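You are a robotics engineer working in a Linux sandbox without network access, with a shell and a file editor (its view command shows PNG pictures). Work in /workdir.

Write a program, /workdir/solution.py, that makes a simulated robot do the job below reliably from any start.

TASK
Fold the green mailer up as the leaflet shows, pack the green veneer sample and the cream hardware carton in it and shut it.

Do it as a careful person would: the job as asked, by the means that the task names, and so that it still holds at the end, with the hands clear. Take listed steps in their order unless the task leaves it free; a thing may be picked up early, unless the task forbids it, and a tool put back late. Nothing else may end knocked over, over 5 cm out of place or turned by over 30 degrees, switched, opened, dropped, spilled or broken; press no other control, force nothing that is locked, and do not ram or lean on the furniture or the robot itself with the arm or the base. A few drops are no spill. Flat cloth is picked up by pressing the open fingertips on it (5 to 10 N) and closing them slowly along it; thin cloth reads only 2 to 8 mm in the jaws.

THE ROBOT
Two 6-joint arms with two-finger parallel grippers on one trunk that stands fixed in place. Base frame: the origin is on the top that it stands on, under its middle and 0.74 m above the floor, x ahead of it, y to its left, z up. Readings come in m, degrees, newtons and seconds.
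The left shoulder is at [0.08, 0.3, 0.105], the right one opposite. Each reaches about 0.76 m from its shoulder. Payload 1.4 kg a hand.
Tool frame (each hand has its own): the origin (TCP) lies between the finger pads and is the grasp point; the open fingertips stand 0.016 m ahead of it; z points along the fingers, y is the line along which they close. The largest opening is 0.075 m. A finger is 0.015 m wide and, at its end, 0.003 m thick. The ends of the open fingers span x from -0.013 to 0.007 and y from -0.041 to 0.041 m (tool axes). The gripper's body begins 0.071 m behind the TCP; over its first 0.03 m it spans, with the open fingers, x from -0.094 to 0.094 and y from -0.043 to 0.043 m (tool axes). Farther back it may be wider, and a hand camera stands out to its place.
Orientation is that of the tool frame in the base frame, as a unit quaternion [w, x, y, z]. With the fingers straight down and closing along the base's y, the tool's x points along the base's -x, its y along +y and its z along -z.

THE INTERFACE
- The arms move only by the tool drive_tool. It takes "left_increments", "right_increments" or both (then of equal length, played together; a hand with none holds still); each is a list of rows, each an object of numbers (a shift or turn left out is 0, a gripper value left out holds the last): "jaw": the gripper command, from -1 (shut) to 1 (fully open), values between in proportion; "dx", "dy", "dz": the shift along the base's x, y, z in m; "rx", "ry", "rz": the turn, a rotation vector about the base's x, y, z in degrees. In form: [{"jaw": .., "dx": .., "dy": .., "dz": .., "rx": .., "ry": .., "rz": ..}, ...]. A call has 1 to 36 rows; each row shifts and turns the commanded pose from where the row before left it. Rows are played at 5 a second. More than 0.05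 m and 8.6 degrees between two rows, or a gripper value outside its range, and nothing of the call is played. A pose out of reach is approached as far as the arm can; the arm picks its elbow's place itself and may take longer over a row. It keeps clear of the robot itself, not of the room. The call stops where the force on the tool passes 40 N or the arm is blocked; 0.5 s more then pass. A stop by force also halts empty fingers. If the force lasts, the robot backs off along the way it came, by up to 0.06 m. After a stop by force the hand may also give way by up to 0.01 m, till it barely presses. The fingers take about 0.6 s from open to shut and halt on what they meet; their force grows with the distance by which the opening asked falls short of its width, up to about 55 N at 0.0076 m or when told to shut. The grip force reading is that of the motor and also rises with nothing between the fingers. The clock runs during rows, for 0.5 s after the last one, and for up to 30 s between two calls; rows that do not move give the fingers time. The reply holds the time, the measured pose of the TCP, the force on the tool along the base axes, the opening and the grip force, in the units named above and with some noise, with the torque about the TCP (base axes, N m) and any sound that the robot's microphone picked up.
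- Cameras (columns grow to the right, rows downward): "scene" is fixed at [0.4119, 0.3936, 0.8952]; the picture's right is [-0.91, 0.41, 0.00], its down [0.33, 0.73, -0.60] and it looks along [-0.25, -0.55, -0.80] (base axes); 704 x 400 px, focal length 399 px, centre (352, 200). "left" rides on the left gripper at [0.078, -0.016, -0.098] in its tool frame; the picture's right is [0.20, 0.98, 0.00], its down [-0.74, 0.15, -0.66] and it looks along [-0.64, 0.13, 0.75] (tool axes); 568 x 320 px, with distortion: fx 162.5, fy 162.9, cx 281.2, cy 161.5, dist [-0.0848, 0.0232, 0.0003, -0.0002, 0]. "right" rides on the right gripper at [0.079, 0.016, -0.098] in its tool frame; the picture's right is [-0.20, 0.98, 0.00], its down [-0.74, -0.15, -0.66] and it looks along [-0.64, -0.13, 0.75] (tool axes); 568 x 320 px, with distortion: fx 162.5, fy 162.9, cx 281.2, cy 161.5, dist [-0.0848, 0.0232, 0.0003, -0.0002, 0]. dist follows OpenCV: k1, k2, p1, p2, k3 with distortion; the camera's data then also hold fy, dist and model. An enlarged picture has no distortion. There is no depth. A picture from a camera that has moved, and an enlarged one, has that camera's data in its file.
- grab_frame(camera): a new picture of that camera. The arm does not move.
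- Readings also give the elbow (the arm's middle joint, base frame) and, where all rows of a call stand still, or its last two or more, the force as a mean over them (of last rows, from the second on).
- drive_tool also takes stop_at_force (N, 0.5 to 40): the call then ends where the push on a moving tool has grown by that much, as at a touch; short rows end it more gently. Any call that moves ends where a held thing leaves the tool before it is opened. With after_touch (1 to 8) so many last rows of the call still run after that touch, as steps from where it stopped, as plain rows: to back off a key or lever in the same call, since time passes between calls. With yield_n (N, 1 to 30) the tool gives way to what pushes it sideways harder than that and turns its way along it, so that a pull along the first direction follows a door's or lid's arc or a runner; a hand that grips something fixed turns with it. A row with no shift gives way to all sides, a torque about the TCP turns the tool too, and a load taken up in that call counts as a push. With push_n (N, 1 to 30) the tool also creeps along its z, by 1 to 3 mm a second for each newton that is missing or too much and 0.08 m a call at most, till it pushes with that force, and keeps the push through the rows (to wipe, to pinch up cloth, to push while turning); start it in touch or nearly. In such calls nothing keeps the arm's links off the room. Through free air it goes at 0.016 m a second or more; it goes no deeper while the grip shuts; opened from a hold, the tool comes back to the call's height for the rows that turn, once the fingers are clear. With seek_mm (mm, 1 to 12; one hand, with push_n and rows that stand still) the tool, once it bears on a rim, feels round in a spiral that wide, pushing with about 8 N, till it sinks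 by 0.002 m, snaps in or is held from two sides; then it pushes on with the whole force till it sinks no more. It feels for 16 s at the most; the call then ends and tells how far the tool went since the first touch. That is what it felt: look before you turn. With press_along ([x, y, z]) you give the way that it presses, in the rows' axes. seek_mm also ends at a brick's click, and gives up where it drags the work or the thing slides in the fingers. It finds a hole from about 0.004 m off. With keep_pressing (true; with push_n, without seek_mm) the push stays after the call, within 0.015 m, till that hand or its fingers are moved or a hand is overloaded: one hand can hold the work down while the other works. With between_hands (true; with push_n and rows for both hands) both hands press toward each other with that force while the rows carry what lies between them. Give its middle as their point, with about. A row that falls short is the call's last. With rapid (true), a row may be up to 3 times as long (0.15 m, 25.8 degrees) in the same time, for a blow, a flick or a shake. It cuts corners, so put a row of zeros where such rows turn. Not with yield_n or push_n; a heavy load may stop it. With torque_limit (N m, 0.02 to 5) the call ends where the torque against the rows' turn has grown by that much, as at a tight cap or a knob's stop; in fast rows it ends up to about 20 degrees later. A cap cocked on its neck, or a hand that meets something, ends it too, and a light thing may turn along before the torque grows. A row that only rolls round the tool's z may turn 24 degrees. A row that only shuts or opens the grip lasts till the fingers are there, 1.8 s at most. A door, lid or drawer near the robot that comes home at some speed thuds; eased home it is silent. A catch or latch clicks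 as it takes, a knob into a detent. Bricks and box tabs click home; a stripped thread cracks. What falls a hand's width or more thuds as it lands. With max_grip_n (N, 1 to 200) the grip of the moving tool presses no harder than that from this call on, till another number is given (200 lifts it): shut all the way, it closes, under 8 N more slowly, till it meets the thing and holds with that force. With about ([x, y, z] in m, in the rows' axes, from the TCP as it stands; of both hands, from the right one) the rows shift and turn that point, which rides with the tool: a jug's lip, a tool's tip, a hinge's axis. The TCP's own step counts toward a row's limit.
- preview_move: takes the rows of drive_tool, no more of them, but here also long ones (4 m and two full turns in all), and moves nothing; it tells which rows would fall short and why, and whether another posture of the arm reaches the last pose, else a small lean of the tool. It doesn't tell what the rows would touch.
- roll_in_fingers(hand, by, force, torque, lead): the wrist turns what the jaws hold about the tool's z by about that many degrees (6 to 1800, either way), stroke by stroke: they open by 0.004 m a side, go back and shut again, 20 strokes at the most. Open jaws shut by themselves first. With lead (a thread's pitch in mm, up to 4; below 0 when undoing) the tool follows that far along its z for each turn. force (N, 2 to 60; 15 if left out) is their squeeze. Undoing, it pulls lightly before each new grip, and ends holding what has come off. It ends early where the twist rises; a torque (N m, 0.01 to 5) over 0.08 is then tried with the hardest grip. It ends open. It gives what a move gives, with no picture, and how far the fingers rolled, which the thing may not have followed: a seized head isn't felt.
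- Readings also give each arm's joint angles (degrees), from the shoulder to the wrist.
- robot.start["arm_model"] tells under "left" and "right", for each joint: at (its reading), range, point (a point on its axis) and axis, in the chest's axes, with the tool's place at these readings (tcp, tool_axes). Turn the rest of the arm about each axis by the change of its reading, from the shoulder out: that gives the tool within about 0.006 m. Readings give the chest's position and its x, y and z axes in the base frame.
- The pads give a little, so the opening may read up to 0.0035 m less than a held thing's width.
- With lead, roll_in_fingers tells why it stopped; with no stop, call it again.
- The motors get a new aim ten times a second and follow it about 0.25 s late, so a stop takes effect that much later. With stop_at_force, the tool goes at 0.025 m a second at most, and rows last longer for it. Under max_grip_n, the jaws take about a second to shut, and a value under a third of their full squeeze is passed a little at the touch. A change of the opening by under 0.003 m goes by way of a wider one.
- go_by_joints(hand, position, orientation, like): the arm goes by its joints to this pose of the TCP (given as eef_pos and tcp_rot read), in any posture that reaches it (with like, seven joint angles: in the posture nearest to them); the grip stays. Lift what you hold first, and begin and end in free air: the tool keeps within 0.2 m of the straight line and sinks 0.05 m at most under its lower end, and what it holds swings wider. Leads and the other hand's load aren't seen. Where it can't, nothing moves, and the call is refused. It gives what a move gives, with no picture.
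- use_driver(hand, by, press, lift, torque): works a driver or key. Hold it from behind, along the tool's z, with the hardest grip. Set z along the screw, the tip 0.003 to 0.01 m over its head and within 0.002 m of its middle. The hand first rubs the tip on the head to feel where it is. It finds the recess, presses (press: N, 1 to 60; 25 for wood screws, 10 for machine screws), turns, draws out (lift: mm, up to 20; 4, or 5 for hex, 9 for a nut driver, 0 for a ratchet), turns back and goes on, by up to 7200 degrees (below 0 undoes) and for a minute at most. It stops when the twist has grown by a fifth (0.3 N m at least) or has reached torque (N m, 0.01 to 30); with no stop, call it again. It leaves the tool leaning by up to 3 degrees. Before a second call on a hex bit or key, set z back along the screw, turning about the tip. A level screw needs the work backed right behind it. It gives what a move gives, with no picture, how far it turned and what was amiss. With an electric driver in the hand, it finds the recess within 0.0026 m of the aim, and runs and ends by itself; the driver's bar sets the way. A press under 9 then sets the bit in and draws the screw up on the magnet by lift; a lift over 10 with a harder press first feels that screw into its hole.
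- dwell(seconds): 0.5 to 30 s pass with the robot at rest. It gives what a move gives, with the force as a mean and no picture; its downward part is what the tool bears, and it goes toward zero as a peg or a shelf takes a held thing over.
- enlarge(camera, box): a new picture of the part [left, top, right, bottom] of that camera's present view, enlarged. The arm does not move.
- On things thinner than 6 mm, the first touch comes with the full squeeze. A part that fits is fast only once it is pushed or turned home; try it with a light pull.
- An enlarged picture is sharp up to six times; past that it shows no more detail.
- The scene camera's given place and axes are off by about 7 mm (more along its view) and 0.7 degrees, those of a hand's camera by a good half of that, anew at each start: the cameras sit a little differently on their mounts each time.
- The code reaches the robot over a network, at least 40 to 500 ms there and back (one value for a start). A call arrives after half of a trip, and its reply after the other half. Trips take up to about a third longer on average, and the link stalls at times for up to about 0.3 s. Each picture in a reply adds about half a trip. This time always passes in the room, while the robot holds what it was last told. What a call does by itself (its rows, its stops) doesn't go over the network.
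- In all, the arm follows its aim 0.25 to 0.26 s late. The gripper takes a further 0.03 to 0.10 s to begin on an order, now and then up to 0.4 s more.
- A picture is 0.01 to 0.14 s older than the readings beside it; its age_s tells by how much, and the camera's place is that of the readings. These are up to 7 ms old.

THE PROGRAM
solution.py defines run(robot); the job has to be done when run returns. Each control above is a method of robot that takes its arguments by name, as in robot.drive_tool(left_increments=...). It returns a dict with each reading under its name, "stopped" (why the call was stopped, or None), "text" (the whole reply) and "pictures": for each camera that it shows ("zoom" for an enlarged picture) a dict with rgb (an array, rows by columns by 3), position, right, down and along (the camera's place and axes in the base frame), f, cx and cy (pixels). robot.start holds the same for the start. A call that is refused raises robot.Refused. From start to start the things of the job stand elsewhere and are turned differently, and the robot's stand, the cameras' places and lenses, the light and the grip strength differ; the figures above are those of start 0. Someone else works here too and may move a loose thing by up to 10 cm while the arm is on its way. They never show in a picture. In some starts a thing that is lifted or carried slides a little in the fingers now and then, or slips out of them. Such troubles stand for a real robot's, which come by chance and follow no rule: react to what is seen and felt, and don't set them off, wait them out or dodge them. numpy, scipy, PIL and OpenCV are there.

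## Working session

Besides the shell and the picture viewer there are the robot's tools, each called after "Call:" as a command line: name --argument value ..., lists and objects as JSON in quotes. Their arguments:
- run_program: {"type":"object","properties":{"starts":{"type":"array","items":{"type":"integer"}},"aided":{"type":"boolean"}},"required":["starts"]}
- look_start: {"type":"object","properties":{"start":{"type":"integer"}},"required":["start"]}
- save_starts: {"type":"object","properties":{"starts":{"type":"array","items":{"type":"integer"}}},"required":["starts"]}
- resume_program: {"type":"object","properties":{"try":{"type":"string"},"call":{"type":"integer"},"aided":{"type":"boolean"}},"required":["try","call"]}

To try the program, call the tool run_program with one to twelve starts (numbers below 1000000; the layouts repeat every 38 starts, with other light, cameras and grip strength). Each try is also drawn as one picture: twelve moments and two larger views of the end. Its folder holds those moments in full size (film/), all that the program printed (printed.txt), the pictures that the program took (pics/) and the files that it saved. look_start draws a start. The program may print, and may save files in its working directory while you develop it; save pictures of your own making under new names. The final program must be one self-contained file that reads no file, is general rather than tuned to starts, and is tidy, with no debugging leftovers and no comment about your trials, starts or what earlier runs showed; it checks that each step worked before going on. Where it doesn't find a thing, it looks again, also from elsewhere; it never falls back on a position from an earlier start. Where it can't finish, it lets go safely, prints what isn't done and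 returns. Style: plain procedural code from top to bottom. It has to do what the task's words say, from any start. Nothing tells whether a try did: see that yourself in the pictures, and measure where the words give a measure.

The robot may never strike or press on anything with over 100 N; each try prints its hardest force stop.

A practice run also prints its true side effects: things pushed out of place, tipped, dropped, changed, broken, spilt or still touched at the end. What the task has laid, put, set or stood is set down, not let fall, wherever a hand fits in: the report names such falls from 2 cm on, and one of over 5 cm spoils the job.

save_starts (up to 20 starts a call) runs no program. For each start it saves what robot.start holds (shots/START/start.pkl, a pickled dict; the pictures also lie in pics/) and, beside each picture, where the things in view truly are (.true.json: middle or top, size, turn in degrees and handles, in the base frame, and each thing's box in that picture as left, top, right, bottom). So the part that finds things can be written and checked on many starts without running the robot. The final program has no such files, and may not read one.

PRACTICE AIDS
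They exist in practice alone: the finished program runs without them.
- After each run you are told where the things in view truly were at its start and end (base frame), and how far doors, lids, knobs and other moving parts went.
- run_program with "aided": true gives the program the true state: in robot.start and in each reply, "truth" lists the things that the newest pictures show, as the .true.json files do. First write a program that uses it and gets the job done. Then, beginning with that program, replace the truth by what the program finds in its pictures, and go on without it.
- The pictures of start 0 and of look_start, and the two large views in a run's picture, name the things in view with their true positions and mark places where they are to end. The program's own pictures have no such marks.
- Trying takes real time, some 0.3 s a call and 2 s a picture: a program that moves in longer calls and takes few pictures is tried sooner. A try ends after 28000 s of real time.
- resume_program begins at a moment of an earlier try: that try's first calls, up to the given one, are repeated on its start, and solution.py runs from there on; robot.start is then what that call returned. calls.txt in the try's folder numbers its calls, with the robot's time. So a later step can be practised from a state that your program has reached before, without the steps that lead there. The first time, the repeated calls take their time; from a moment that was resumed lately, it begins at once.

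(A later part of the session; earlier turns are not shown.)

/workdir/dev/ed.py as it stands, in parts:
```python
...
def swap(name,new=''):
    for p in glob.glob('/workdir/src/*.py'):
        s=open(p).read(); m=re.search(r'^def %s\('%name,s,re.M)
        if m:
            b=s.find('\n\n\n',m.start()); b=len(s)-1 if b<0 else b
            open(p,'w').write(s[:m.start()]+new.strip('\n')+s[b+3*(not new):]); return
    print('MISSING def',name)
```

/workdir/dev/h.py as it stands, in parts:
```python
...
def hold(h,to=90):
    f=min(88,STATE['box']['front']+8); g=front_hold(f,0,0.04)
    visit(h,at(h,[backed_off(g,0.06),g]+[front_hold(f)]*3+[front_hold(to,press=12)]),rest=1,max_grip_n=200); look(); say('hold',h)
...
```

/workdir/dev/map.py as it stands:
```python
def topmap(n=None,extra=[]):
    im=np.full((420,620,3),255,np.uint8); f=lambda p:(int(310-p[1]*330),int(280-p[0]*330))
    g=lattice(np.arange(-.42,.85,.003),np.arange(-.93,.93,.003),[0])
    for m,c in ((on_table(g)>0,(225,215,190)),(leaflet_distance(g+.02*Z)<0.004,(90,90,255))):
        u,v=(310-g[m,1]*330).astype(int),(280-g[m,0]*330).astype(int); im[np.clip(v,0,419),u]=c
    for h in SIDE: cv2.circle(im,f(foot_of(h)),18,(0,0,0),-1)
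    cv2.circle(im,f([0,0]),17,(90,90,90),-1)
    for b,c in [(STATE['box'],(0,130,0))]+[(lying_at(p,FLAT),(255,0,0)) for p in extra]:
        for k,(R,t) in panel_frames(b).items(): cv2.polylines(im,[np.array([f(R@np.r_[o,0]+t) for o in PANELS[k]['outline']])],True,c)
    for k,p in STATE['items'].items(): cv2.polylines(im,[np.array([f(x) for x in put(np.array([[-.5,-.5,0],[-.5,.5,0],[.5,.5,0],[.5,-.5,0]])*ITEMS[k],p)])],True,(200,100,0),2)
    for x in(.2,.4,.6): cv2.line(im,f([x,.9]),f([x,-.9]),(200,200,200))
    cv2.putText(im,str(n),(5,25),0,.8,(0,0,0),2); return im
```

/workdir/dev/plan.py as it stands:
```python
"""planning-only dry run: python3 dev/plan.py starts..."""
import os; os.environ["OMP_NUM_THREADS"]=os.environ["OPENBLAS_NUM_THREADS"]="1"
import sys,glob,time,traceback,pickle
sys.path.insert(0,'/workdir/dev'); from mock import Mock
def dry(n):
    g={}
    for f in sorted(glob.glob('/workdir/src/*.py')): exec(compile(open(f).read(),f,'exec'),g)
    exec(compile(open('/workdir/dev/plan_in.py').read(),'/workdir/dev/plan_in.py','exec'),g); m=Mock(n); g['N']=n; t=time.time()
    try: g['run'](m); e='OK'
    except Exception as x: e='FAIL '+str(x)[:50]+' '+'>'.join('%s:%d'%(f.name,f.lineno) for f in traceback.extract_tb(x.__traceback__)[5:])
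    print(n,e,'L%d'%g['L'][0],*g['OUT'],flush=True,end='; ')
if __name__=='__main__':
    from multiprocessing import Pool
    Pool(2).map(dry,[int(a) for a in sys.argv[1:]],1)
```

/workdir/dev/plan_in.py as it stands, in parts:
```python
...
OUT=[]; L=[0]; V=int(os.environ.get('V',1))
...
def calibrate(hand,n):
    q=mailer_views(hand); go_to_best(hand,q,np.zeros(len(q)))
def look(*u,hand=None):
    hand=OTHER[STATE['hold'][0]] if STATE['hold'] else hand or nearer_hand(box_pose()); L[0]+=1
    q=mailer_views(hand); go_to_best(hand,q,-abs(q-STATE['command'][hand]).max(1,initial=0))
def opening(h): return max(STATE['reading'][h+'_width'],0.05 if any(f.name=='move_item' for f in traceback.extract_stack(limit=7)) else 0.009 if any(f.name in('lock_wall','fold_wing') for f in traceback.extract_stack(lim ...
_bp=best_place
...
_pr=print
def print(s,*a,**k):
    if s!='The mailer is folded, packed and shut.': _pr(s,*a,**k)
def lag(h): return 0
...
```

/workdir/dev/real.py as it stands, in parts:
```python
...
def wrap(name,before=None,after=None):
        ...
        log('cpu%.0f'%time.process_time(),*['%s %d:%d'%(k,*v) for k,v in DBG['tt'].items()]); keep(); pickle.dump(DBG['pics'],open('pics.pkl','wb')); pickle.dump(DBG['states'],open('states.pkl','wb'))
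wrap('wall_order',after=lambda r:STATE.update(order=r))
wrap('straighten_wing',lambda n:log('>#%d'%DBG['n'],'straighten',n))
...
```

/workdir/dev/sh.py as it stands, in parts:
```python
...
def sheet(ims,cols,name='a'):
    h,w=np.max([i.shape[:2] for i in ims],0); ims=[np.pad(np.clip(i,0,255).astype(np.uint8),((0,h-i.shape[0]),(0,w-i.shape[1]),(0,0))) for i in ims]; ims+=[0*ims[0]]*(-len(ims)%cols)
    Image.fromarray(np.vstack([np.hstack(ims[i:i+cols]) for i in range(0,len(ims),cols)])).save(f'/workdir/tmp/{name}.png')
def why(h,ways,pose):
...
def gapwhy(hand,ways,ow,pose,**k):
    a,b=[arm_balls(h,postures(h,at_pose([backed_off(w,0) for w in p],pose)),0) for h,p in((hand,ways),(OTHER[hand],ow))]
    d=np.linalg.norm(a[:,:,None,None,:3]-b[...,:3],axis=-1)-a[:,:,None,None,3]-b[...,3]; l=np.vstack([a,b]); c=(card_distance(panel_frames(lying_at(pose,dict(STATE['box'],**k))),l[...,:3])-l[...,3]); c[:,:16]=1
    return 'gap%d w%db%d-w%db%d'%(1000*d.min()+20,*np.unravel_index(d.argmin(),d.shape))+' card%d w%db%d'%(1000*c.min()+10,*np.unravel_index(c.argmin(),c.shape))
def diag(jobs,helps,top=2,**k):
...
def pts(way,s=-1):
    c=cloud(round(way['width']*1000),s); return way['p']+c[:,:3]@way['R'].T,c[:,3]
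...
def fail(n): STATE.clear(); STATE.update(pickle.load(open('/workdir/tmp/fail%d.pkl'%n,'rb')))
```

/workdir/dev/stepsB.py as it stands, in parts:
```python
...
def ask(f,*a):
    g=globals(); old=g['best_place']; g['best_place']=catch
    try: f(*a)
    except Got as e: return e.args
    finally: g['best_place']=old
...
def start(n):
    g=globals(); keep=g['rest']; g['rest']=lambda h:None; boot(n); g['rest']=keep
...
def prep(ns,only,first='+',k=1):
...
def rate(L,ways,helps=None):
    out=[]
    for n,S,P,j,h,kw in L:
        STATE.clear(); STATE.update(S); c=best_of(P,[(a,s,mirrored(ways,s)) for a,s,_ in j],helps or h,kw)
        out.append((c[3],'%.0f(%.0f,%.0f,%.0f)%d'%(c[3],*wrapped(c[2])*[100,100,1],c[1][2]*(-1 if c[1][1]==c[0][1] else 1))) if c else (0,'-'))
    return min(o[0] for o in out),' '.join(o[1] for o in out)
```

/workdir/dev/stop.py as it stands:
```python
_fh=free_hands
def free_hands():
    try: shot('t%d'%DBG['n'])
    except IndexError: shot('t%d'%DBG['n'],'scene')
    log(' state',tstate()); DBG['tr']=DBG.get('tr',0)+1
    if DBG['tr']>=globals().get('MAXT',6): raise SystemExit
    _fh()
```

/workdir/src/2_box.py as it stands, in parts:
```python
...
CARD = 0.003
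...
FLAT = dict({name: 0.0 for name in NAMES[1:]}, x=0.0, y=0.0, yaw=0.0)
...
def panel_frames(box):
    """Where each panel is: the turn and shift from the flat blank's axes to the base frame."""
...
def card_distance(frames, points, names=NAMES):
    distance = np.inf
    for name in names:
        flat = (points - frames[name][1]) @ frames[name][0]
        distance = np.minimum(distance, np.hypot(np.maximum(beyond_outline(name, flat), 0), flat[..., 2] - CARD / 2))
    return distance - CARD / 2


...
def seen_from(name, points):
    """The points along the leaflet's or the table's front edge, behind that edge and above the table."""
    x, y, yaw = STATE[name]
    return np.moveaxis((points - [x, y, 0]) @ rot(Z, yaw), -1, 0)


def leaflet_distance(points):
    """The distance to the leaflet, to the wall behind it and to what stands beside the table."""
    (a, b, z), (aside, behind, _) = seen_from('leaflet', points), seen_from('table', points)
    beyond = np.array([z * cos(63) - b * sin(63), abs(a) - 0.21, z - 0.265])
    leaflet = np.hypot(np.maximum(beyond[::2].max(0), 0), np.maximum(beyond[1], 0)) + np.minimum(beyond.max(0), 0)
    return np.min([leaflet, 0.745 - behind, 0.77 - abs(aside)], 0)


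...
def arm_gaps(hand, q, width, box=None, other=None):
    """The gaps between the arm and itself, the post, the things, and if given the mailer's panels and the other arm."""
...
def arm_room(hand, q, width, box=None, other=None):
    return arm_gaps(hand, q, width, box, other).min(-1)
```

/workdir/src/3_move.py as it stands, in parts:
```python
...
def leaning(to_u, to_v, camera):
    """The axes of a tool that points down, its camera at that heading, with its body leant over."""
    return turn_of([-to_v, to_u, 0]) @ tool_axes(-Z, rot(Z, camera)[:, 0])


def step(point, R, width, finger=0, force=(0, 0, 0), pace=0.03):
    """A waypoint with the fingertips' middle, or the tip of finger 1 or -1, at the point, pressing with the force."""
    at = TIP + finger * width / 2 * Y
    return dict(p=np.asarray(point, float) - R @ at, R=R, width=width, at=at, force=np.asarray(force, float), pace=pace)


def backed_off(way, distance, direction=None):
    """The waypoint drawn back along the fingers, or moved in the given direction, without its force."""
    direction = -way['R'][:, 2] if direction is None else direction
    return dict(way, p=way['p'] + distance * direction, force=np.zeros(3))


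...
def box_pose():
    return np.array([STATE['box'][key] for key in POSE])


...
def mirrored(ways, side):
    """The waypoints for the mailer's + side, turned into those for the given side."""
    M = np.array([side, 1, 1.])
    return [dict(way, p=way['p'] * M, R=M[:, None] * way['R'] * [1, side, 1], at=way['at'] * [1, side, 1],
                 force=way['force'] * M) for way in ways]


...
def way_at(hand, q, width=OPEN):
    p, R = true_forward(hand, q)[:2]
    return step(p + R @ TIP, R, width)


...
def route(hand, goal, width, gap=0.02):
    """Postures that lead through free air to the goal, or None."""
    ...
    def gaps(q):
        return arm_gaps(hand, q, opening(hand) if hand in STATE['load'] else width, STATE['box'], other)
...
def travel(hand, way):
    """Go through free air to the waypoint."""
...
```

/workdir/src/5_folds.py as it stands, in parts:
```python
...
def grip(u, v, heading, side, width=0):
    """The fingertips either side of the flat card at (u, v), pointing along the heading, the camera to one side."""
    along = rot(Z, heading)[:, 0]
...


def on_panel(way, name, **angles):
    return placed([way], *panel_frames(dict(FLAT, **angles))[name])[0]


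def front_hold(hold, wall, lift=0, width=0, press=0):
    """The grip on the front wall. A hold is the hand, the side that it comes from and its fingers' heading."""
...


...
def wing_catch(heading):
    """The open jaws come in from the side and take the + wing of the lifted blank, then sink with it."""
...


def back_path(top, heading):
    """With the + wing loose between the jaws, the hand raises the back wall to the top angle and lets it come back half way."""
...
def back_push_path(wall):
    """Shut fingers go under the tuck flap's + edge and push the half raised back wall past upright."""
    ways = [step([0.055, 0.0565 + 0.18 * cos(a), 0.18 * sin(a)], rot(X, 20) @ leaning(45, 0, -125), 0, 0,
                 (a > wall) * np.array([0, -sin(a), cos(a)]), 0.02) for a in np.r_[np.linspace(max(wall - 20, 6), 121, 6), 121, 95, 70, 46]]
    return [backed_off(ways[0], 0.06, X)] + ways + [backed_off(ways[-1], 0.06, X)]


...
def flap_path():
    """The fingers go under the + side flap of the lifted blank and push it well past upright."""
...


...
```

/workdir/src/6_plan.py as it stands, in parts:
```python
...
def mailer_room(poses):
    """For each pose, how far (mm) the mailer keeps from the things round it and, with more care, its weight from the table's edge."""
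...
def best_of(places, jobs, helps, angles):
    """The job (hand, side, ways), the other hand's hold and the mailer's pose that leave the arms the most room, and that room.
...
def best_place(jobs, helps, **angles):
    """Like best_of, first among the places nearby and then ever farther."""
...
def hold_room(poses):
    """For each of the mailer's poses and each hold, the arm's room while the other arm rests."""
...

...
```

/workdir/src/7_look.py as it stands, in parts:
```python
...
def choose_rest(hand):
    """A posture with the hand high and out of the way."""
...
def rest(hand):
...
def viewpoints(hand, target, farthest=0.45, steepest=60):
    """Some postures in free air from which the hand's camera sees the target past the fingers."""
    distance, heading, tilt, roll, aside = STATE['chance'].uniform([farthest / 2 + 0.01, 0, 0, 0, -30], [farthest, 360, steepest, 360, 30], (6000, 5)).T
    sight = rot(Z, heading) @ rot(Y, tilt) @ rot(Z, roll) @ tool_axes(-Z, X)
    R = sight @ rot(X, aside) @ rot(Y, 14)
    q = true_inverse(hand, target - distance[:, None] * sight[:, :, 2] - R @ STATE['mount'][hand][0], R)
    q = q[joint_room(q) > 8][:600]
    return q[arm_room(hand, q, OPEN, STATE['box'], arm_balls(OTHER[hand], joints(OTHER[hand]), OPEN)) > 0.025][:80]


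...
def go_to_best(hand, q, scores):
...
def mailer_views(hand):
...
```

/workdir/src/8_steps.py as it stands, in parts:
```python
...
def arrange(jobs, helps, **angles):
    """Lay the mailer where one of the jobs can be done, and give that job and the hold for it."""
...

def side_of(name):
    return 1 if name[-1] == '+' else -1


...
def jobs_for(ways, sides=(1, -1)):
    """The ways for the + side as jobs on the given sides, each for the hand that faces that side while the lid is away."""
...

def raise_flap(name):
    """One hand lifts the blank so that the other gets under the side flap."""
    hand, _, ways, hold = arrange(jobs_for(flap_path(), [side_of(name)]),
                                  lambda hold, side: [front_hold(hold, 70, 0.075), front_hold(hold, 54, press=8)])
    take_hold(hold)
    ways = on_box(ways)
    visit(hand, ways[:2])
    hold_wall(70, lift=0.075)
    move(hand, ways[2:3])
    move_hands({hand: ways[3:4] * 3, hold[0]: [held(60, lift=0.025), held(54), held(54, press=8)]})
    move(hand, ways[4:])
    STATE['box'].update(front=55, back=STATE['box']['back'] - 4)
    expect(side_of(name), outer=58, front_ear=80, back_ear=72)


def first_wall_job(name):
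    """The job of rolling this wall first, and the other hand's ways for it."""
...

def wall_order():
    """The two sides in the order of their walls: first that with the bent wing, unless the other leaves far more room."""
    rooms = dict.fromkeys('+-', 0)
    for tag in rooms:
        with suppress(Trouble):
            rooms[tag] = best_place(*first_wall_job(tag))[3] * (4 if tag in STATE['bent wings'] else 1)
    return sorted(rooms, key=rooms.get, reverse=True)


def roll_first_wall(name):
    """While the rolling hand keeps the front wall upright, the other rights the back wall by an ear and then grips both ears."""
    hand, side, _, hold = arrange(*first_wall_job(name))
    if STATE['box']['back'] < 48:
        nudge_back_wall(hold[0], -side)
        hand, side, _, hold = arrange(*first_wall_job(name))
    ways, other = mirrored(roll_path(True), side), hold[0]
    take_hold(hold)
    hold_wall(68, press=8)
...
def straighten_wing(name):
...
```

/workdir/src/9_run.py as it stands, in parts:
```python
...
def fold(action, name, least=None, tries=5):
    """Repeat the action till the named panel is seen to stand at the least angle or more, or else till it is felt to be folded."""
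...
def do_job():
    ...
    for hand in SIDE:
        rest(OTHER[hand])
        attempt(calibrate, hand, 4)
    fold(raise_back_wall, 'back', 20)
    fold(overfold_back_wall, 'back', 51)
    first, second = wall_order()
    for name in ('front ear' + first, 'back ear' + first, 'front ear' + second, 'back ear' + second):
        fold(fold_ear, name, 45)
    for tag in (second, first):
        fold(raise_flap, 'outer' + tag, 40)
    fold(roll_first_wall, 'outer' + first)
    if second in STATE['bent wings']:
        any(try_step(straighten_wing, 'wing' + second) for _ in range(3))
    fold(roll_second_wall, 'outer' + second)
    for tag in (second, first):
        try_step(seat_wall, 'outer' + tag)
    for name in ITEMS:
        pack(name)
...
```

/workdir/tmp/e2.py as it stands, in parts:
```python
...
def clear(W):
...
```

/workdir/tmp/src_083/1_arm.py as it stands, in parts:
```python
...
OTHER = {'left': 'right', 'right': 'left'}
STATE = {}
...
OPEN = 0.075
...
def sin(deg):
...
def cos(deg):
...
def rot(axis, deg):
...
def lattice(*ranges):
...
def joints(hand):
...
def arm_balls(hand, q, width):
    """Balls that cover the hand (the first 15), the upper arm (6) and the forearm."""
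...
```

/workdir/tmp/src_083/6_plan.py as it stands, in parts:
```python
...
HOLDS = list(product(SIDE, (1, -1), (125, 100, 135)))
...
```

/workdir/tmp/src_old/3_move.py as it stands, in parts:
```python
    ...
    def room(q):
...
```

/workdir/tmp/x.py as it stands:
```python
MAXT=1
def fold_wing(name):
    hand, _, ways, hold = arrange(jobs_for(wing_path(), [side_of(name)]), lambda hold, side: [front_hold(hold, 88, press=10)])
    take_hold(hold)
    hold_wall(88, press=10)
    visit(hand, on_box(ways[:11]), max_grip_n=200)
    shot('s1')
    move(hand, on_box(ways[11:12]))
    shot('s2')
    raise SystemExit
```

View /workdir/tmp/a.png

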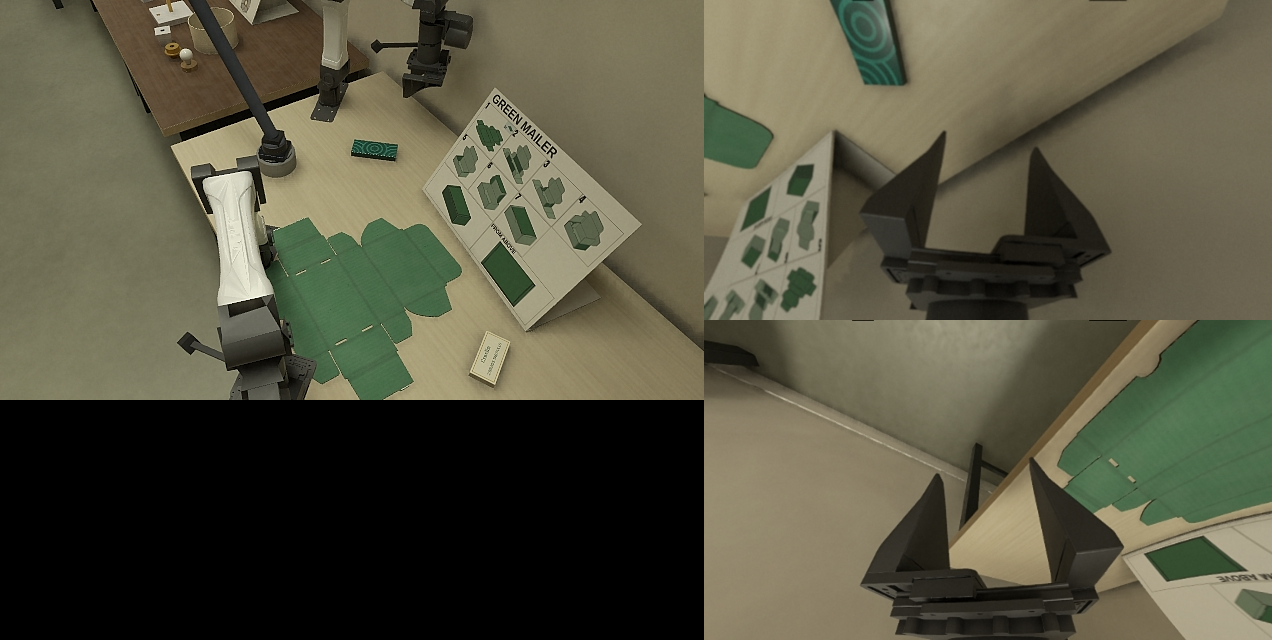

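```bash
cd /workdir; ./ed <<'E'
sub('2',"(leaflet_distance(c) - r).min(-1) - 0.008]","np.delete(leaflet_distance(c) - r, [15, 16], -1).min(-1) - 0.008]")
E
cat > tmp/q.py <<'E'
exec(open('/workdir/dev/stepsB.py').read())
for c in (180,-145,-125,-105):
  print(c,end=': ')
  for a,b in ((6,26),(6,32),(18,33),(29,42),(52,61),(75,81),(121,123)):
    w=step([0.055, 0.0565 + 0.18 * cos(a), 0.18 * sin(a)], rot(X, 20) @ leaning(45, 0, c), 0)
    P,r=pts(w); F=panel_frames(dict(FLAT,back=b,front=63,**{'wing+':13})); d=1000*(card_distance(F,P)-r)
    _pr('%d/%d'%(d[r==0].min(),d[r>0].min()),end=' ')
  _pr()
E
python3 tmp/q.py; time V=1 python3 dev/plan.py 3 12 11 27 25 14 6 7 15 37
```

```text
180: 12 FAIL the load has slipped out of the jaws <genexpr>:69>attempt:31>put_aside:124>move_item:49>move_item:80>carry:66>rise:55>move:175>move_hands:169>play:150 L0 plac:l3(27,-45,-72)-85; 3 FAIL the load has slipped out of the jaws <genexpr>:69>attempt:31>put_aside:124>move_item:49>move_item:80>carry:66>rise:55>move:175>move_hands:169>play:150 L0 plac:l3(30,-37,-54)-85; 11 FAIL the left arm finds no free way find_mailer:10>rest:11>travel:210 L0; 27 FAIL the load has slipped out of the jaws <genexpr>:69>attempt:31>put_aside:124>move_item:49>move_item:80>carry:66>rise:55>move:175>move_hands:169>play:150 L0 plac:l5(29,-45,-72)-85; 25 FAIL the load has slipped out of the jaws <genexpr>:69>attempt:31>put_aside:124>move_item:49>move_item:80>carry:66>rise:55>move:175>move_hands:169>play:150 L0 plac:r6(29,44,-108)-85; 6 FAIL the load has slipped out of the jaws <genexpr>:69>attempt:31>put_aside:124>move_item:49>move_item:80>carry:66>rise:55>move:175>move_hands:169>play:150 L0 plac:l3(30,-40,-60)-85; 14 FAIL the load has slipped out of the jaws <genexpr>:69>attempt:31>put_aside:124>move_item:49>move_item:80>carry:66>rise:55>move:175>move_hands:169>play:150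 L0; 15 FAIL the load has slipped out of the jaws <genexpr>:69>attempt:31>put_aside:124>move_item:49>move_item:80>carry:66>rise:55>move:175>move_hands:169>play:150 L0 plac:l3(27,-45,-72)-85; 7 FAIL the load has slipped out of the jaws <genexpr>:69>attempt:31>put_aside:124>move_item:49>move_item:80>carry:66>rise:55>move:175>move_hands:169>play:150 L0 plac:l3(30,-40,-60)-85 drag16(16,2); 37 FAIL the load has slipped out of the jaws <genexpr>:69>attempt:31>put_aside:124>move_item:49>move_item:80>carry:66>rise:55>move:175>move_hands:169>play:150 L0 plac:l3(27,-45,-72)-85; Traceback (most recent call last):
  File "/workdir/tmp/q.py", line 7, in <module>
    _pr('%d/%d'%(d[r==0].min(),d[r>0].min()),end=' ')
    ^^^
NameError: name '_pr' is not defined

real	0m58.391s
user	1m41.233s
sys	0m6.515s
```

```bash
cd /workdir; sed -i 's/extract_stack(limit=7)/extract_stack(limit=9)/' dev/plan_in.py; sed -i 's/_pr(/print(/' tmp/q.py; cat >> tmp/q.py <<'E'
start(11)
h='left'; print(STATE['rest'][h],arm_gaps(h,np.linspace(STATE['command'][h],STATE['rest'][h],8),OPEN)[:,4])
for q in (STATE['command'][h],STATE['rest'][h]):
    B=arm_balls(h,q,OPEN); d=leaflet_distance(B[:,:3])-B[:,3]; print(d.argmin(),seen_from('table',B[d.argmin(),:3]))
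E
python3 tmp/q.py
```

```text
180: 0/15 0/24 -1/18 0/25 0/40 0/49 -1/50 
-145: 3/32 11/28 -1/39 0/43 0/43 -1/44 -1/54 
-125: 1/32 3/20 0/36 0/36 0/44 -1/51 0/55 
-105: 0/26 0/13 -1/30 -1/39 -1/44 -1/51 -1/63 Traceback (most recent call last):
  File "/workdir/tmp/q.py", line 10, in <module>
    h='left'; print(STATE['rest'][h],arm_gaps(h,np.linspace(STATE['command'][h],STATE['rest'][h],8),OPEN)[:,4])
              ~~~~~^^^^^^^^^^^^^^^^^^^^^^^^^^^^^^^^^^^^^^^^^^^^^^^^^^^^^^^^^^^^^^^^^^^^^^^^^^^^^^^^^^^^^^^^^^^^
  File "<string>", line 43, in print
ValueError: The truth value of an array with more than one element is ambiguous. Use a.any() or a.all()
```

```bash
cd /workdir; sed -i 's/leaning(45, 0, -125)/leaning(45, 0, -140)/' src/5_folds.py; sed -i "s/    if s!='The mailer/    if str(s)!='The mailer/; s/^def print(s,/def print(s='',/" dev/plan_in.py; python3 tmp/q.py | tail -3
```

```text
[-40 -30 105  75  90   0] [ 0.098  0.032  0.046  0.009 -0.026 -0.037 -0.022  0.006]
15 [-0.666  0.472  0.105]
20 [-0.698  0.36   0.332]
```

```bash
cd /workdir; ./ed <<'E'
swap('choose_rest','''def choose_rest(hand):
    """A posture with the hand high and out of the way."""
    q = lattice((-40, -25, -60, -85, 0, 15), (-30, -15, -50, 0), (105, 85), [75], [90], [0])
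    STATE['rest'][hand] = q[np.minimum(arm_room(hand, q, OPEN), 0.03).argmax()]
''')
E
python3 tmp/q.py | tail -3; time V=1 python3 dev/plan.py 3 12 11 27 25 14 6 7 15 37
```

```text
[ 15   0 105  75  90   0] [0.098 0.059 0.041 0.055 0.064 0.066 0.054 0.033]
15 [-0.666  0.472  0.105]
15 [-0.669  0.484  0.105]
12 OK L64 plac:l3(27,-45,-72)-85 drag17(-14,-2) plac:l3(27,-45,-72)-85 plac:l3(27,-45,-72)-85 firs:r6(30,-18,-108)125 firs:r6(30,-18,-108)125 seco:l5(26,-9,-72)135; 3 OK L64 plac:l3(30,-37,-54)-85 drag17(-2,-2) drag3(2,-4) plac:l3(27,-45,-72)-85 plac:l2(29,-45,-72)-85 firs:r6(30,-18,-108)125 firs:r6(30,-18,-108)125; 27 OK L58 plac:l5(29,-45,-72)-85 drag3(6,-10) plac:l5(29,-45,-72)-85 plac:l5(29,-45,-72)-85 firs:r8(30,-16,-102)125 firs:r8(30,-16,-102)125; 11 OK L52 plac:l4(30,-44,-66)-85 drag17(-10,-14) drag3(2,-8) plac:l4(30,-44,-66)-85 plac:l4(30,-44,-66)-85 firs:r6(30,-18,-108)125 firs:r6(30,-18,-108)125; 25 FAIL the right arm finds no free way fold:26>overfold_back_wall:191>arrange:69>bring:55>take_hold:30>rest:11>travel:210 L7 plac:r6(29,44,-108)-85 drag3(6,12) plac:r4(29,38,-120)-85 plac:r3(27,45,-108)-85; 14 FAIL there is no way to turn the mailer fold:26>overfold_back_wall:191>arrange:69>bring:52>drag_toward:118 L16 drag3(-4,6) drag3(3,-7) drag3(3,-7) drag3(3,-7) drag3(-3,7) drag3(-3,7) drag3(-3,7) drag3(-3,7); 6 OK L59 plac:l3(30,-40,-60)-85 plac:l3(29,-39,-60)-85 plac:l2(29,-45,-72)-85 orde:r3(26,-10,-84)125 firs:r6(30,-18,-108)125 firs:r6(30,-18,-108)125; 15 FAIL the left arm finds no free way fold:26>overfold_back_wall:191>arrange:69>bring:55>take_hold:30>rest:11>travel:210 L7 plac:l3(27,-45,-72)-85 drag3(2,-10) plac:l3(27,-45,-72)-85 plac:l3(27,-45,-72)-85; 7 OK L55 plac:l3(30,-40,-60)-85 drag16(16,2) drag3(16,-24) plac:l3(29,-39,-60)-85 plac:l3(27,-45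,-72)-85 orde:r1(26,-9,-78)125 firs:r6(30,-18,-108)125 firs:r6(30,-18,-108)125; 37 OK L60 plac:l3(27,-45,-72)-85 drag3(2,-4) plac:l3(27,-45,-72)-85 plac:l3(29,-45,-72)-85 orde:r4(26,-12,-90)125 firs:r6(30,-18,-108)125 firs:r6(30,-18,-108)125 drag16(2,0); 
real	6m26.764s
user	10m57.017s
sys	0m54.047s
```

```bash
cd /workdir; ./ed <<'E'
swap('rest','''def rest(hand):
    """Take the hand out of the way; where the other hand bars its way and holds nothing, that one goes first."""
    if abs(STATE['command'][hand] - STATE['rest'][hand]).max() > 3:
        barred = not STATE['hold'] and not route(hand, STATE['rest'][hand], OPEN)
        for arm in [OTHER[hand]] * barred + [hand]:
            travel(arm, way_at(arm, STATE['rest'][arm]))
''')
E
cat > tmp/q.py <<'E'
exec(open('/workdir/dev/stepsB.py').read()); exec(open('dev/map.py').read())
start(14); fail(14); print(box_pose(),STATE['box']['back'])
j,h,k=ask(overfold_back_wall,'back'); c=best_place(j,h,**k); print(c[1:])
ims=[]
for yaw in range(-168,0,18):
    P=lattice(np.arange(.6,.05,-.01),np.arange(.3,-.6,-.01),[yaw]); m=mailer_room(P)>0; r=hold_room(P); n=len(HOLDS)//2
    im=np.stack([(r[:,:n].max(1)>0)*200,m*255,(r[:,n:].max(1)>0)*200],-1)*(0.3+.7*m[:,None]); im=cv2.resize(im.reshape(55,-1,3).astype(np.uint8),None,fx=2.6,fy=2.6,interpolation=0); cv2.putText(im,str(yaw),(2,14),0,.5,(255,255,255)); ims.append(im)
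sheet(ims,5); a=np.array(Image.open('tmp/a.png')); sheet([a,topmap(14,[c[2]])[40:326]],1)
E
python3 tmp/q.py
```

```text
[  0.201  -0.121 -48.   ] 27.799999999999997
(('left', -1, 125), array([  0.195,  -0.105, -96.   ]), np.float64(13.0))
```

View /workdir/tmp/a.png

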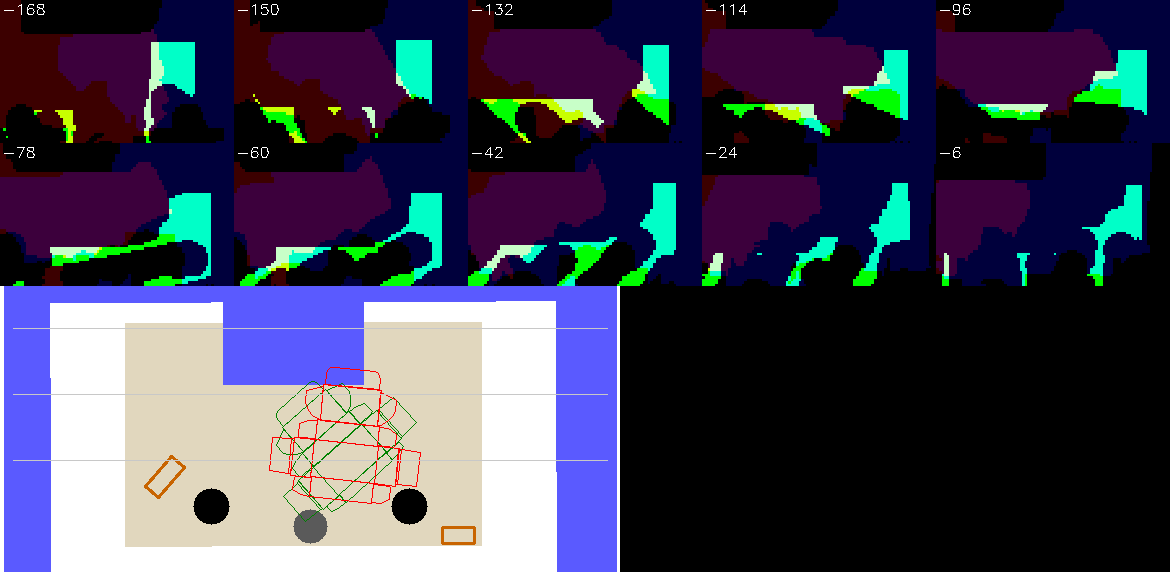

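```bash
cd /workdir; cat > tmp/q.py <<'E'
exec(open('/workdir/dev/stepsB.py').read())
from multiprocessing import Pool
PLACES=PLACES[abs(PLACES[:,1])>.27]
L=prep([12,3,14,37],'over',k=1)
L=[(n,S,P,j[:1],h,k) for n,S,P,j,h,k in L]
for x in L: x[1]['box']['back']=27
def push(wall,rx,lu,c):
    ways = [step([0.055, 0.0565 + 0.18 * cos(a), 0.18 * sin(a)], rot(X, rx) @ leaning(lu, 0, c), 0, 0,
                 (a > wall) * np.array([0, -sin(a), cos(a)]), 0.02) for a in np.r_[np.linspace(max(wall - 17, 6), 121, 6), 121, 95, 70, 46]]
    return [backed_off(ways[0], 0.06, X)] + ways + [backed_off(ways[-1], 0.06, X)]
def go(a): return a,rate(L,push(27,*a))[1]
for s,r in Pool(2).map(go,list(product((20,0),(45,55),(-140,-120,-100,-80,-50,0))),1): print(s,r)
E
time python3 tmp/q.py
```

```text
(20, 45, -140) - - - -
(20, 45, -120) - - - -
(20, 45, -100) - - - -
(20, 45, -80) - - - -
(20, 45, -50) - - - -
(20, 45, 0) - - - -
(20, 55, -140) - - - -
(20, 55, -120) - - - -
(20, 55, -100) - - - -
(20, 55, -80) - - - -
(20, 55, -50) - - - -
(20, 55, 0) - - - -
(0, 45, -140) - - - -
(0, 45, -120) - - - -
(0, 45, -100) - - - -
(0, 45, -80) - - - -
(0, 45, -50) - - - -
(0, 45, 0) - - - -
(0, 55, -140) - - - -
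(0, 55, -120) - - - -
(0, 55, -100) - - - -
(0, 55, -80) - - - -
(0, 55, -50) - - - -
(0, 55, 0) - - - -
real	0m12.720s
user	0m16.271s
sys	0m1.746s
```

```bash
cd /workdir; cat > tmp/q.py <<'E'
exec(open('/workdir/dev/stepsB.py').read())
from multiprocessing import Pool
PLACES=PLACES[abs(PLACES[:,1])>.27]
L=prep([12,37,14],'back',k=1)
L=[(n,S,P,j[:1],h,k) for n,S,P,j,h,k in L]
for n,S,P,j,h,k in L:
    STATE.clear(); STATE.update(S); c=best_of(P,j,h,k); w=h(c[1],-1); print(n,c[1:],why('left',j[0][2],c[2]),'/',why('right',w,c[2]),gapwhy('left',j[0][2],w,c[2]))
def pp(hold,u,v,heading,lean,c):
    R = on_panel(grip(0, 0, heading, c), 'front', front=lean)['R']
    press = mirrored([step([u, v, CARD + 0.002], R, 0, 0, -16 * Z, 0.01)], hold[1])[0]
    return [dict(backed_off(press, 0.09, Z), pace=0.03), press]
HOLDS=[('right',-1,100),('right',-1,85)]
def go(a):
    h,*b=a; return a,rate(L,wing_catch(h)+back_path(116,h),lambda hold,side:[front_hold(hold, 52, 0.13)]+pp(hold,*b))
R=Pool(2).map(go,list(product((197,190,183),(.03,-.01,-.05),[-.023],(110,90,70,55),[60],[-1])),1)
for s,r in sorted(R,key=lambda r:-r[1][0])[:10]: print(s,r[1])
E
time python3 tmp/q.py
```

```text
Traceback (most recent call last):
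  File "/workdir/tmp/q.py", line 7, in <module>
    STATE.clear(); STATE.update(S); c=best_of(P,j,h,k); w=h(c[1],-1); print(n,c[1:],why('left',j[0][2],c[2]),'/',why('right',w,c[2]),gapwhy('left',j[0][2],w,c[2]))
                                                            ~^^^
TypeError: 'NoneType' object is not subscriptable

real	0m4.177s
user	0m3.119s
sys	0m1.045s
```

```bash
cd /workdir; python3 - <<'E'
s=open('tmp/q.py').read().split('\n')
s[6]="    STATE.clear(); STATE.update(S); diag(j,h,1)"
open('tmp/q.py','w').write('\n'.join(s))
E
time python3 tmp/q.py
```

```text
l alone0 -
l alone0 -
l alone11 -
(197, 0.03, -0.023, 110, 60, -1) - - -
(197, 0.03, -0.023, 90, 60, -1) - - -
(197, 0.03, -0.023, 70, 60, -1) - - -
(197, 0.03, -0.023, 55, 60, -1) - - -
(197, -0.01, -0.023, 110, 60, -1) - - -
(197, -0.01, -0.023, 90, 60, -1) - - -
(197, -0.01, -0.023, 70, 60, -1) - - -
(197, -0.01, -0.023, 55, 60, -1) - - -
(197, -0.05, -0.023, 110, 60, -1) - - -
(197, -0.05, -0.023, 90, 60, -1) - - -
real	0m9.960s
user	0m12.892s
sys	0m1.357s
```

```bash
cd /workdir; cat > tmp/q.py <<'E'
exec(open('/workdir/dev/stepsB.py').read())
from multiprocessing import Pool
PLACES=PLACES[abs(PLACES[:,1])>.2]
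L=prep([12,37,14],'back',k=1)
L=[(n,S,P,j[:1],h,k) for n,S,P,j,h,k in L]
def back2(top, heading,most):
    R = grip(0, 0, heading, 1)['R']
    stages = (20, 25, 0), (45, 20, 1.5), (0.76 * top, 14, 2.5), (top, 8, 3.5), (0.75 * top, 8, 0), (0.48 * top, 8, 0)
    ways = [on_panel(step([0.1, 0.173, 0], rot(X,min(0,most-wall))@R, 0.03, -np.sign(R[2, 1]), push * Z, 0.02), 'wing+', back=wall, **{'wing+': wing}) for wall, wing, push in stages]
    return ways + [backed_off(ways[-1], 0.055)]
def pp(hold,u,v,heading,lean,c):
    R = on_panel(grip(0, 0, heading, c), 'front', front=lean)['R']
    press = mirrored([step([u, v, CARD + 0.002], R, 0, 0, -16 * Z, 0.01)], hold[1])[0]
    return [dict(backed_off(press, 0.09, Z), pace=0.03), press]
HOLDS=[('right',-1,100),('right',-1,85)]
for n,S,P,j,h,k in L:
    STATE.clear(); STATE.update(S)
    for hd in (197,180):
        W=mirrored(wing_catch(hd)+back2(116,hd,88),-1); print(n,hd,why('left',W,np.array([.32,-.4,-54])),end=' '); diag([('left',-1,W)],lambda hold,side:[front_hold(hold, 52, 0.13)]+pp(hold,-.01,-.023,80,60,-1),1)
E
time python3 tmp/q.py
```

```text
12 197 -2leaf@0 29table@7 30J6@1 l alone9 9 n2 (-1, 100) [  0.36  -0.45 -54.  ] 9leaf@0 23J3@6 29table@7 / 9J4@3 40table@2 70own@1 gap45 w7b26-w1b18 card51 w13b26
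12 180 -7table@7 17leaf@0 27J6@1 l alone0 -
37 197 5leaf@0 29table@7 30J6@1 l alone10 9 n1 (-1, 100) [  0.36  -0.45 -54.  ] 13leaf@0 23J3@6 29table@7 / 9J4@3 40table@2 70own@1 gap45 w7b26-w1b18 card51 w13b26
37 180 -7table@7 22leaf@0 27J6@1 l alone0 -
14 197 -20leaf@1 29table@7 30J6@1 l alone8 -
14 180 -7table@7 5leaf@1 27J6@1 l alone0 -
real	0m9.551s
user	0m7.453s
sys	0m1.689s
```

```bash
cd /workdir; time V=1 python3 dev/plan.py 25 15 16 22 0 19; echo "MAXT=7" > tmp/x.py; ./mk dev/real.py dev/stop.py tmp/x.py
```

```text
15 FAIL the left arm finds no free way fold:26>overfold_back_wall:191>arrange:69>bring:55>take_hold:30>rest:14>travel:210 L7 plac:l3(27,-45,-72)-85 drag3(2,-10) plac:l3(27,-45,-72)-85 plac:l3(27,-45,-72)-85; 25 FAIL there is no place where both hands reach the maile fold:26>roll_first_wall:258>arrange:68>best_place:20>best_place:84 L32 plac:r6(29,44,-108)-85 drag3(6,12) plac:r4(29,38,-120)-85 plac:r3(27,45,-108)-85 flap:l3(33,30,-48)125; 16 OK L50 drag17(6,-4); 0 OK L53 drag3(2,0); 22 OK L53 drag3(0,14) orde:r6(26,-10,-90)125 orde:l4(26,-1,-96)135 firs:l4(26,-1,-96)135 firs:l4(26,-1,-96)135; 19 OK L49 drag16(0,4) drag3(2,-4) orde:r5(29,0,-66)125; 
real	2m52.772s
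user	4m57.738s
sys	0m20.342s
```

```bash
cd /workdir; cat > tmp/q.py <<'E'
exec(open('/workdir/dev/stepsB.py').read()); exec(open('dev/map.py').read())
start(15); fail(15); h='left'; print(box_pose(),STATE['box']['back'],STATE['command'],STATE['rest'])
o=arm_balls('right',joints('right'),OPEN); G=arm_gaps(h,np.linspace(STATE['command'][h],STATE['rest'][h],12),OPEN,STATE['box'],o); print(G.min(1),G.argmin(1)); im=topmap(15)
start(25); fail(25); print(STATE['box']['back'],STATE['items'],STATE['bent wings'])
for t in '+-': diag(*first_wall_job(t),1)
sheet([im,topmap(25)],2)
E
python3 tmp/q.py
```

```text
[  0.27  -0.45 -72.  ] 27.799999999999997 {'left': array([62.442, 40.708, 75.579, -0.951, 72.806, 90.227]), 'right': array([-40.   , -30.   , 105.   ,  75.012,  90.   ,  -0.   ])} {'left': array([-85, -30, 105,  75,  90,   0]), 'right': array([-40, -30, 105,  75,  90,   0])}
[ 0.04   0.04  -0.045 -0.106 -0.103 -0.131 -0.154 -0.155 -0.131 -0.086 -0.029  0.033] [3 3 4 4 4 4 4 4 4 4 4 4]
44 {'veneer sample': array([  0.63,   0.24, 180.  ]), 'hardware carton': array([  0.45,   0.63, 225.  ])} {'+'}
r alone0 -
l alone14 9 n8 (1, 135) [  0.315   0.165 -72.   ] 14table@35 15J4@0 16J3@7 / 9J3@10 11leaf@4 14J4@5 gap44 w38b7-w1b7 card48 w35b26
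```

```bash
cd /workdir; ./ed <<'E'
sub('7',"(-40, -25, -60, -85, 0, 15)","(-40, -25, -10, 15, -60)")
sub('9',"""    first, second = wall_order()""","""    first, second = '+-' if STATE['worker'] == 'right' else '-+'""")
sub('9',"""    fold(roll_first_wall""","""    first, second = wall_order()
    fold(roll_first_wall""")
E
python3 - <<'E'
s=open('rs').read()
s=s.replace("""('-+' if STATE['folded'][:1]==['outer-'] else '+-')""","""('-+' if '-' in STATE['bent wings'] else '+-')""")
open('rs','w').write(s)
E
time V=1 python3 dev/plan.py 25 15 12 11; echo "MAXT=7" > tmp/x.py; ./mk dev/real.py dev/stop.py tmp/x.py
```

```text
15 FAIL the right hand finds no place to look from fold:26>raise_flap:226>arrange:69>bring:62>look:16>go_to_best:45 L25 plac:l3(27,-45,-72)-85 drag3(2,-10) plac:l3(27,-45,-72)-85 plac:l3(27,-45,-72)-85 flap:r0(30,-30,-132)125 drag3(4,-7); 25 OK L63 plac:r6(29,44,-108)-85 drag3(6,12) plac:r4(29,38,-120)-85 plac:r3(27,45,-108)-85 flap:l3(33,30,-48)125; 12 FAIL the right hand finds no place to look from fold:26>raise_flap:226>arrange:69>bring:62>look:16>go_to_best:45 L26 plac:l3(27,-45,-72)-85 drag17(-14,-2) plac:l3(27,-45,-72)-85 plac:l3(27,-45,-72)-85 flap:r2(32,-30,-132)125; 11 OK L57 plac:l4(30,-44,-66)-85 drag17(-10,-14) drag3(2,-8) plac:l4(30,-44,-66)-85 plac:l4(30,-44,-66)-85 orde:r6(30,-18,-108)125 firs:r6(30,-18,-108)125 firs:r6(30,-18,-108)125; real	3m2.101s
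user	4m15.792s
sys	0m22.503s
```

```bash
cd /workdir; ./ed <<'E'
sub('7',"""    return q[arm_room(hand, q, OPEN, STATE['box'], arm_balls(OTHER[hand], joints(OTHER[hand]), OPEN)) > 0.025][:80]""","""    gaps = arm_gaps(hand, q, OPEN, STATE['box'], arm_balls(OTHER[hand], joints(OTHER[hand]), OPEN))
    return q[(gaps > np.clip(gaps.max(0, initial=0) - 0.005, 0.005, 0.025)).all(1)][:80]""")
sub('8',"""def raise_flap(name):""","""def flap_job(name):
    return jobs_for(flap_path(), [side_of(name)]), lambda hold, side: [front_hold(hold, 70, 0.075), front_hold(hold, 54, press=8)]


def raise_flap(name):""","""arrange(jobs_for(flap_path(), [side_of(name)]),
                                  lambda hold, side: [front_hold(hold, 70, 0.075), front_hold(hold, 54, press=8)])""","arrange(*flap_job(name))")
s=open('/workdir/src/8_steps.py').read()
a=s.index('def wall_order'); b=s.index('def roll_first_wall'); s=s[:a]+s[b:]
s=s.replace('def side_of(','''def in_order(job_for, favoured):
    """The two sides in the order for a job: a favoured one first, unless the other leaves the arms far more room."""
    rooms = dict.fromkeys('+-', 0)
    for tag in rooms:
        with suppress(Trouble):
            rooms[tag] = best_place(*job_for(tag))[3] * (2.5 if tag in favoured else 1)
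    return sorted(rooms, key=rooms.get, reverse=True)


def side_of(''')
open('/workdir/src/8_steps.py','w').write(s)
sub('9',"wall_order()","in_order(first_wall_job, STATE['bent wings'])","""    for tag in (second, first):
        fold(raise_flap""","""    for tag in in_order(flap_job, second):
        fold(raise_flap""")
sub('dev/real.py',"wrap('wall_order',after=lambda r:","wrap('in_order',after=lambda r,*a:")
E
time V=1 python3 dev/plan.py 15 12; echo "MAXT=7" > tmp/x.py; ./mk dev/real.py dev/stop.py tmp/x.py
```

```text
15 FAIL the right hand finds no place to look from fold:26>raise_flap:239>arrange:69>bring:62>look:16>go_to_best:46 L22 plac:l3(27,-45,-72)-85 drag3(2,-10) plac:l3(27,-45,-72)-85 plac:l3(27,-45,-72)-85 orde:r0(30,-30,-132)125; 12 OK L66 plac:l3(27,-45,-72)-85 drag17(-14,-2) plac:l3(27,-45,-72)-85 plac:l3(27,-45,-72)-85 orde:r2(32,-30,-132)125 orde:r6(30,-18,-108)125 firs:r6(30,-18,-108)125 firs:r6(30,-18,-108)125 seco:l5(26,-9,-72)135; real	1m24.665s
user	1m57.758s
sys	0m10.421s
```

```bash
cd /workdir; python3 - <<'E'
s=open('dev/plan_in.py').read()
s=s.replace("""    q=mailer_views(hand); go_to_best(hand,q,-abs(q-STATE['command'][hand]).max(1,initial=0))
def opening""","""    q=mailer_views(hand)
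    try: go_to_best(hand,q,-abs(q-STATE['command'][hand]).max(1,initial=0))
    except Trouble: OUT.append('NOVIEW%d'%len(q))
def opening""")
open('dev/plan_in.py','w').write(s)
E
cp -r src tmp/src_086; ./mk dev/real.py dev/stop.py tmp/x.py
```

```text
(no output)
```

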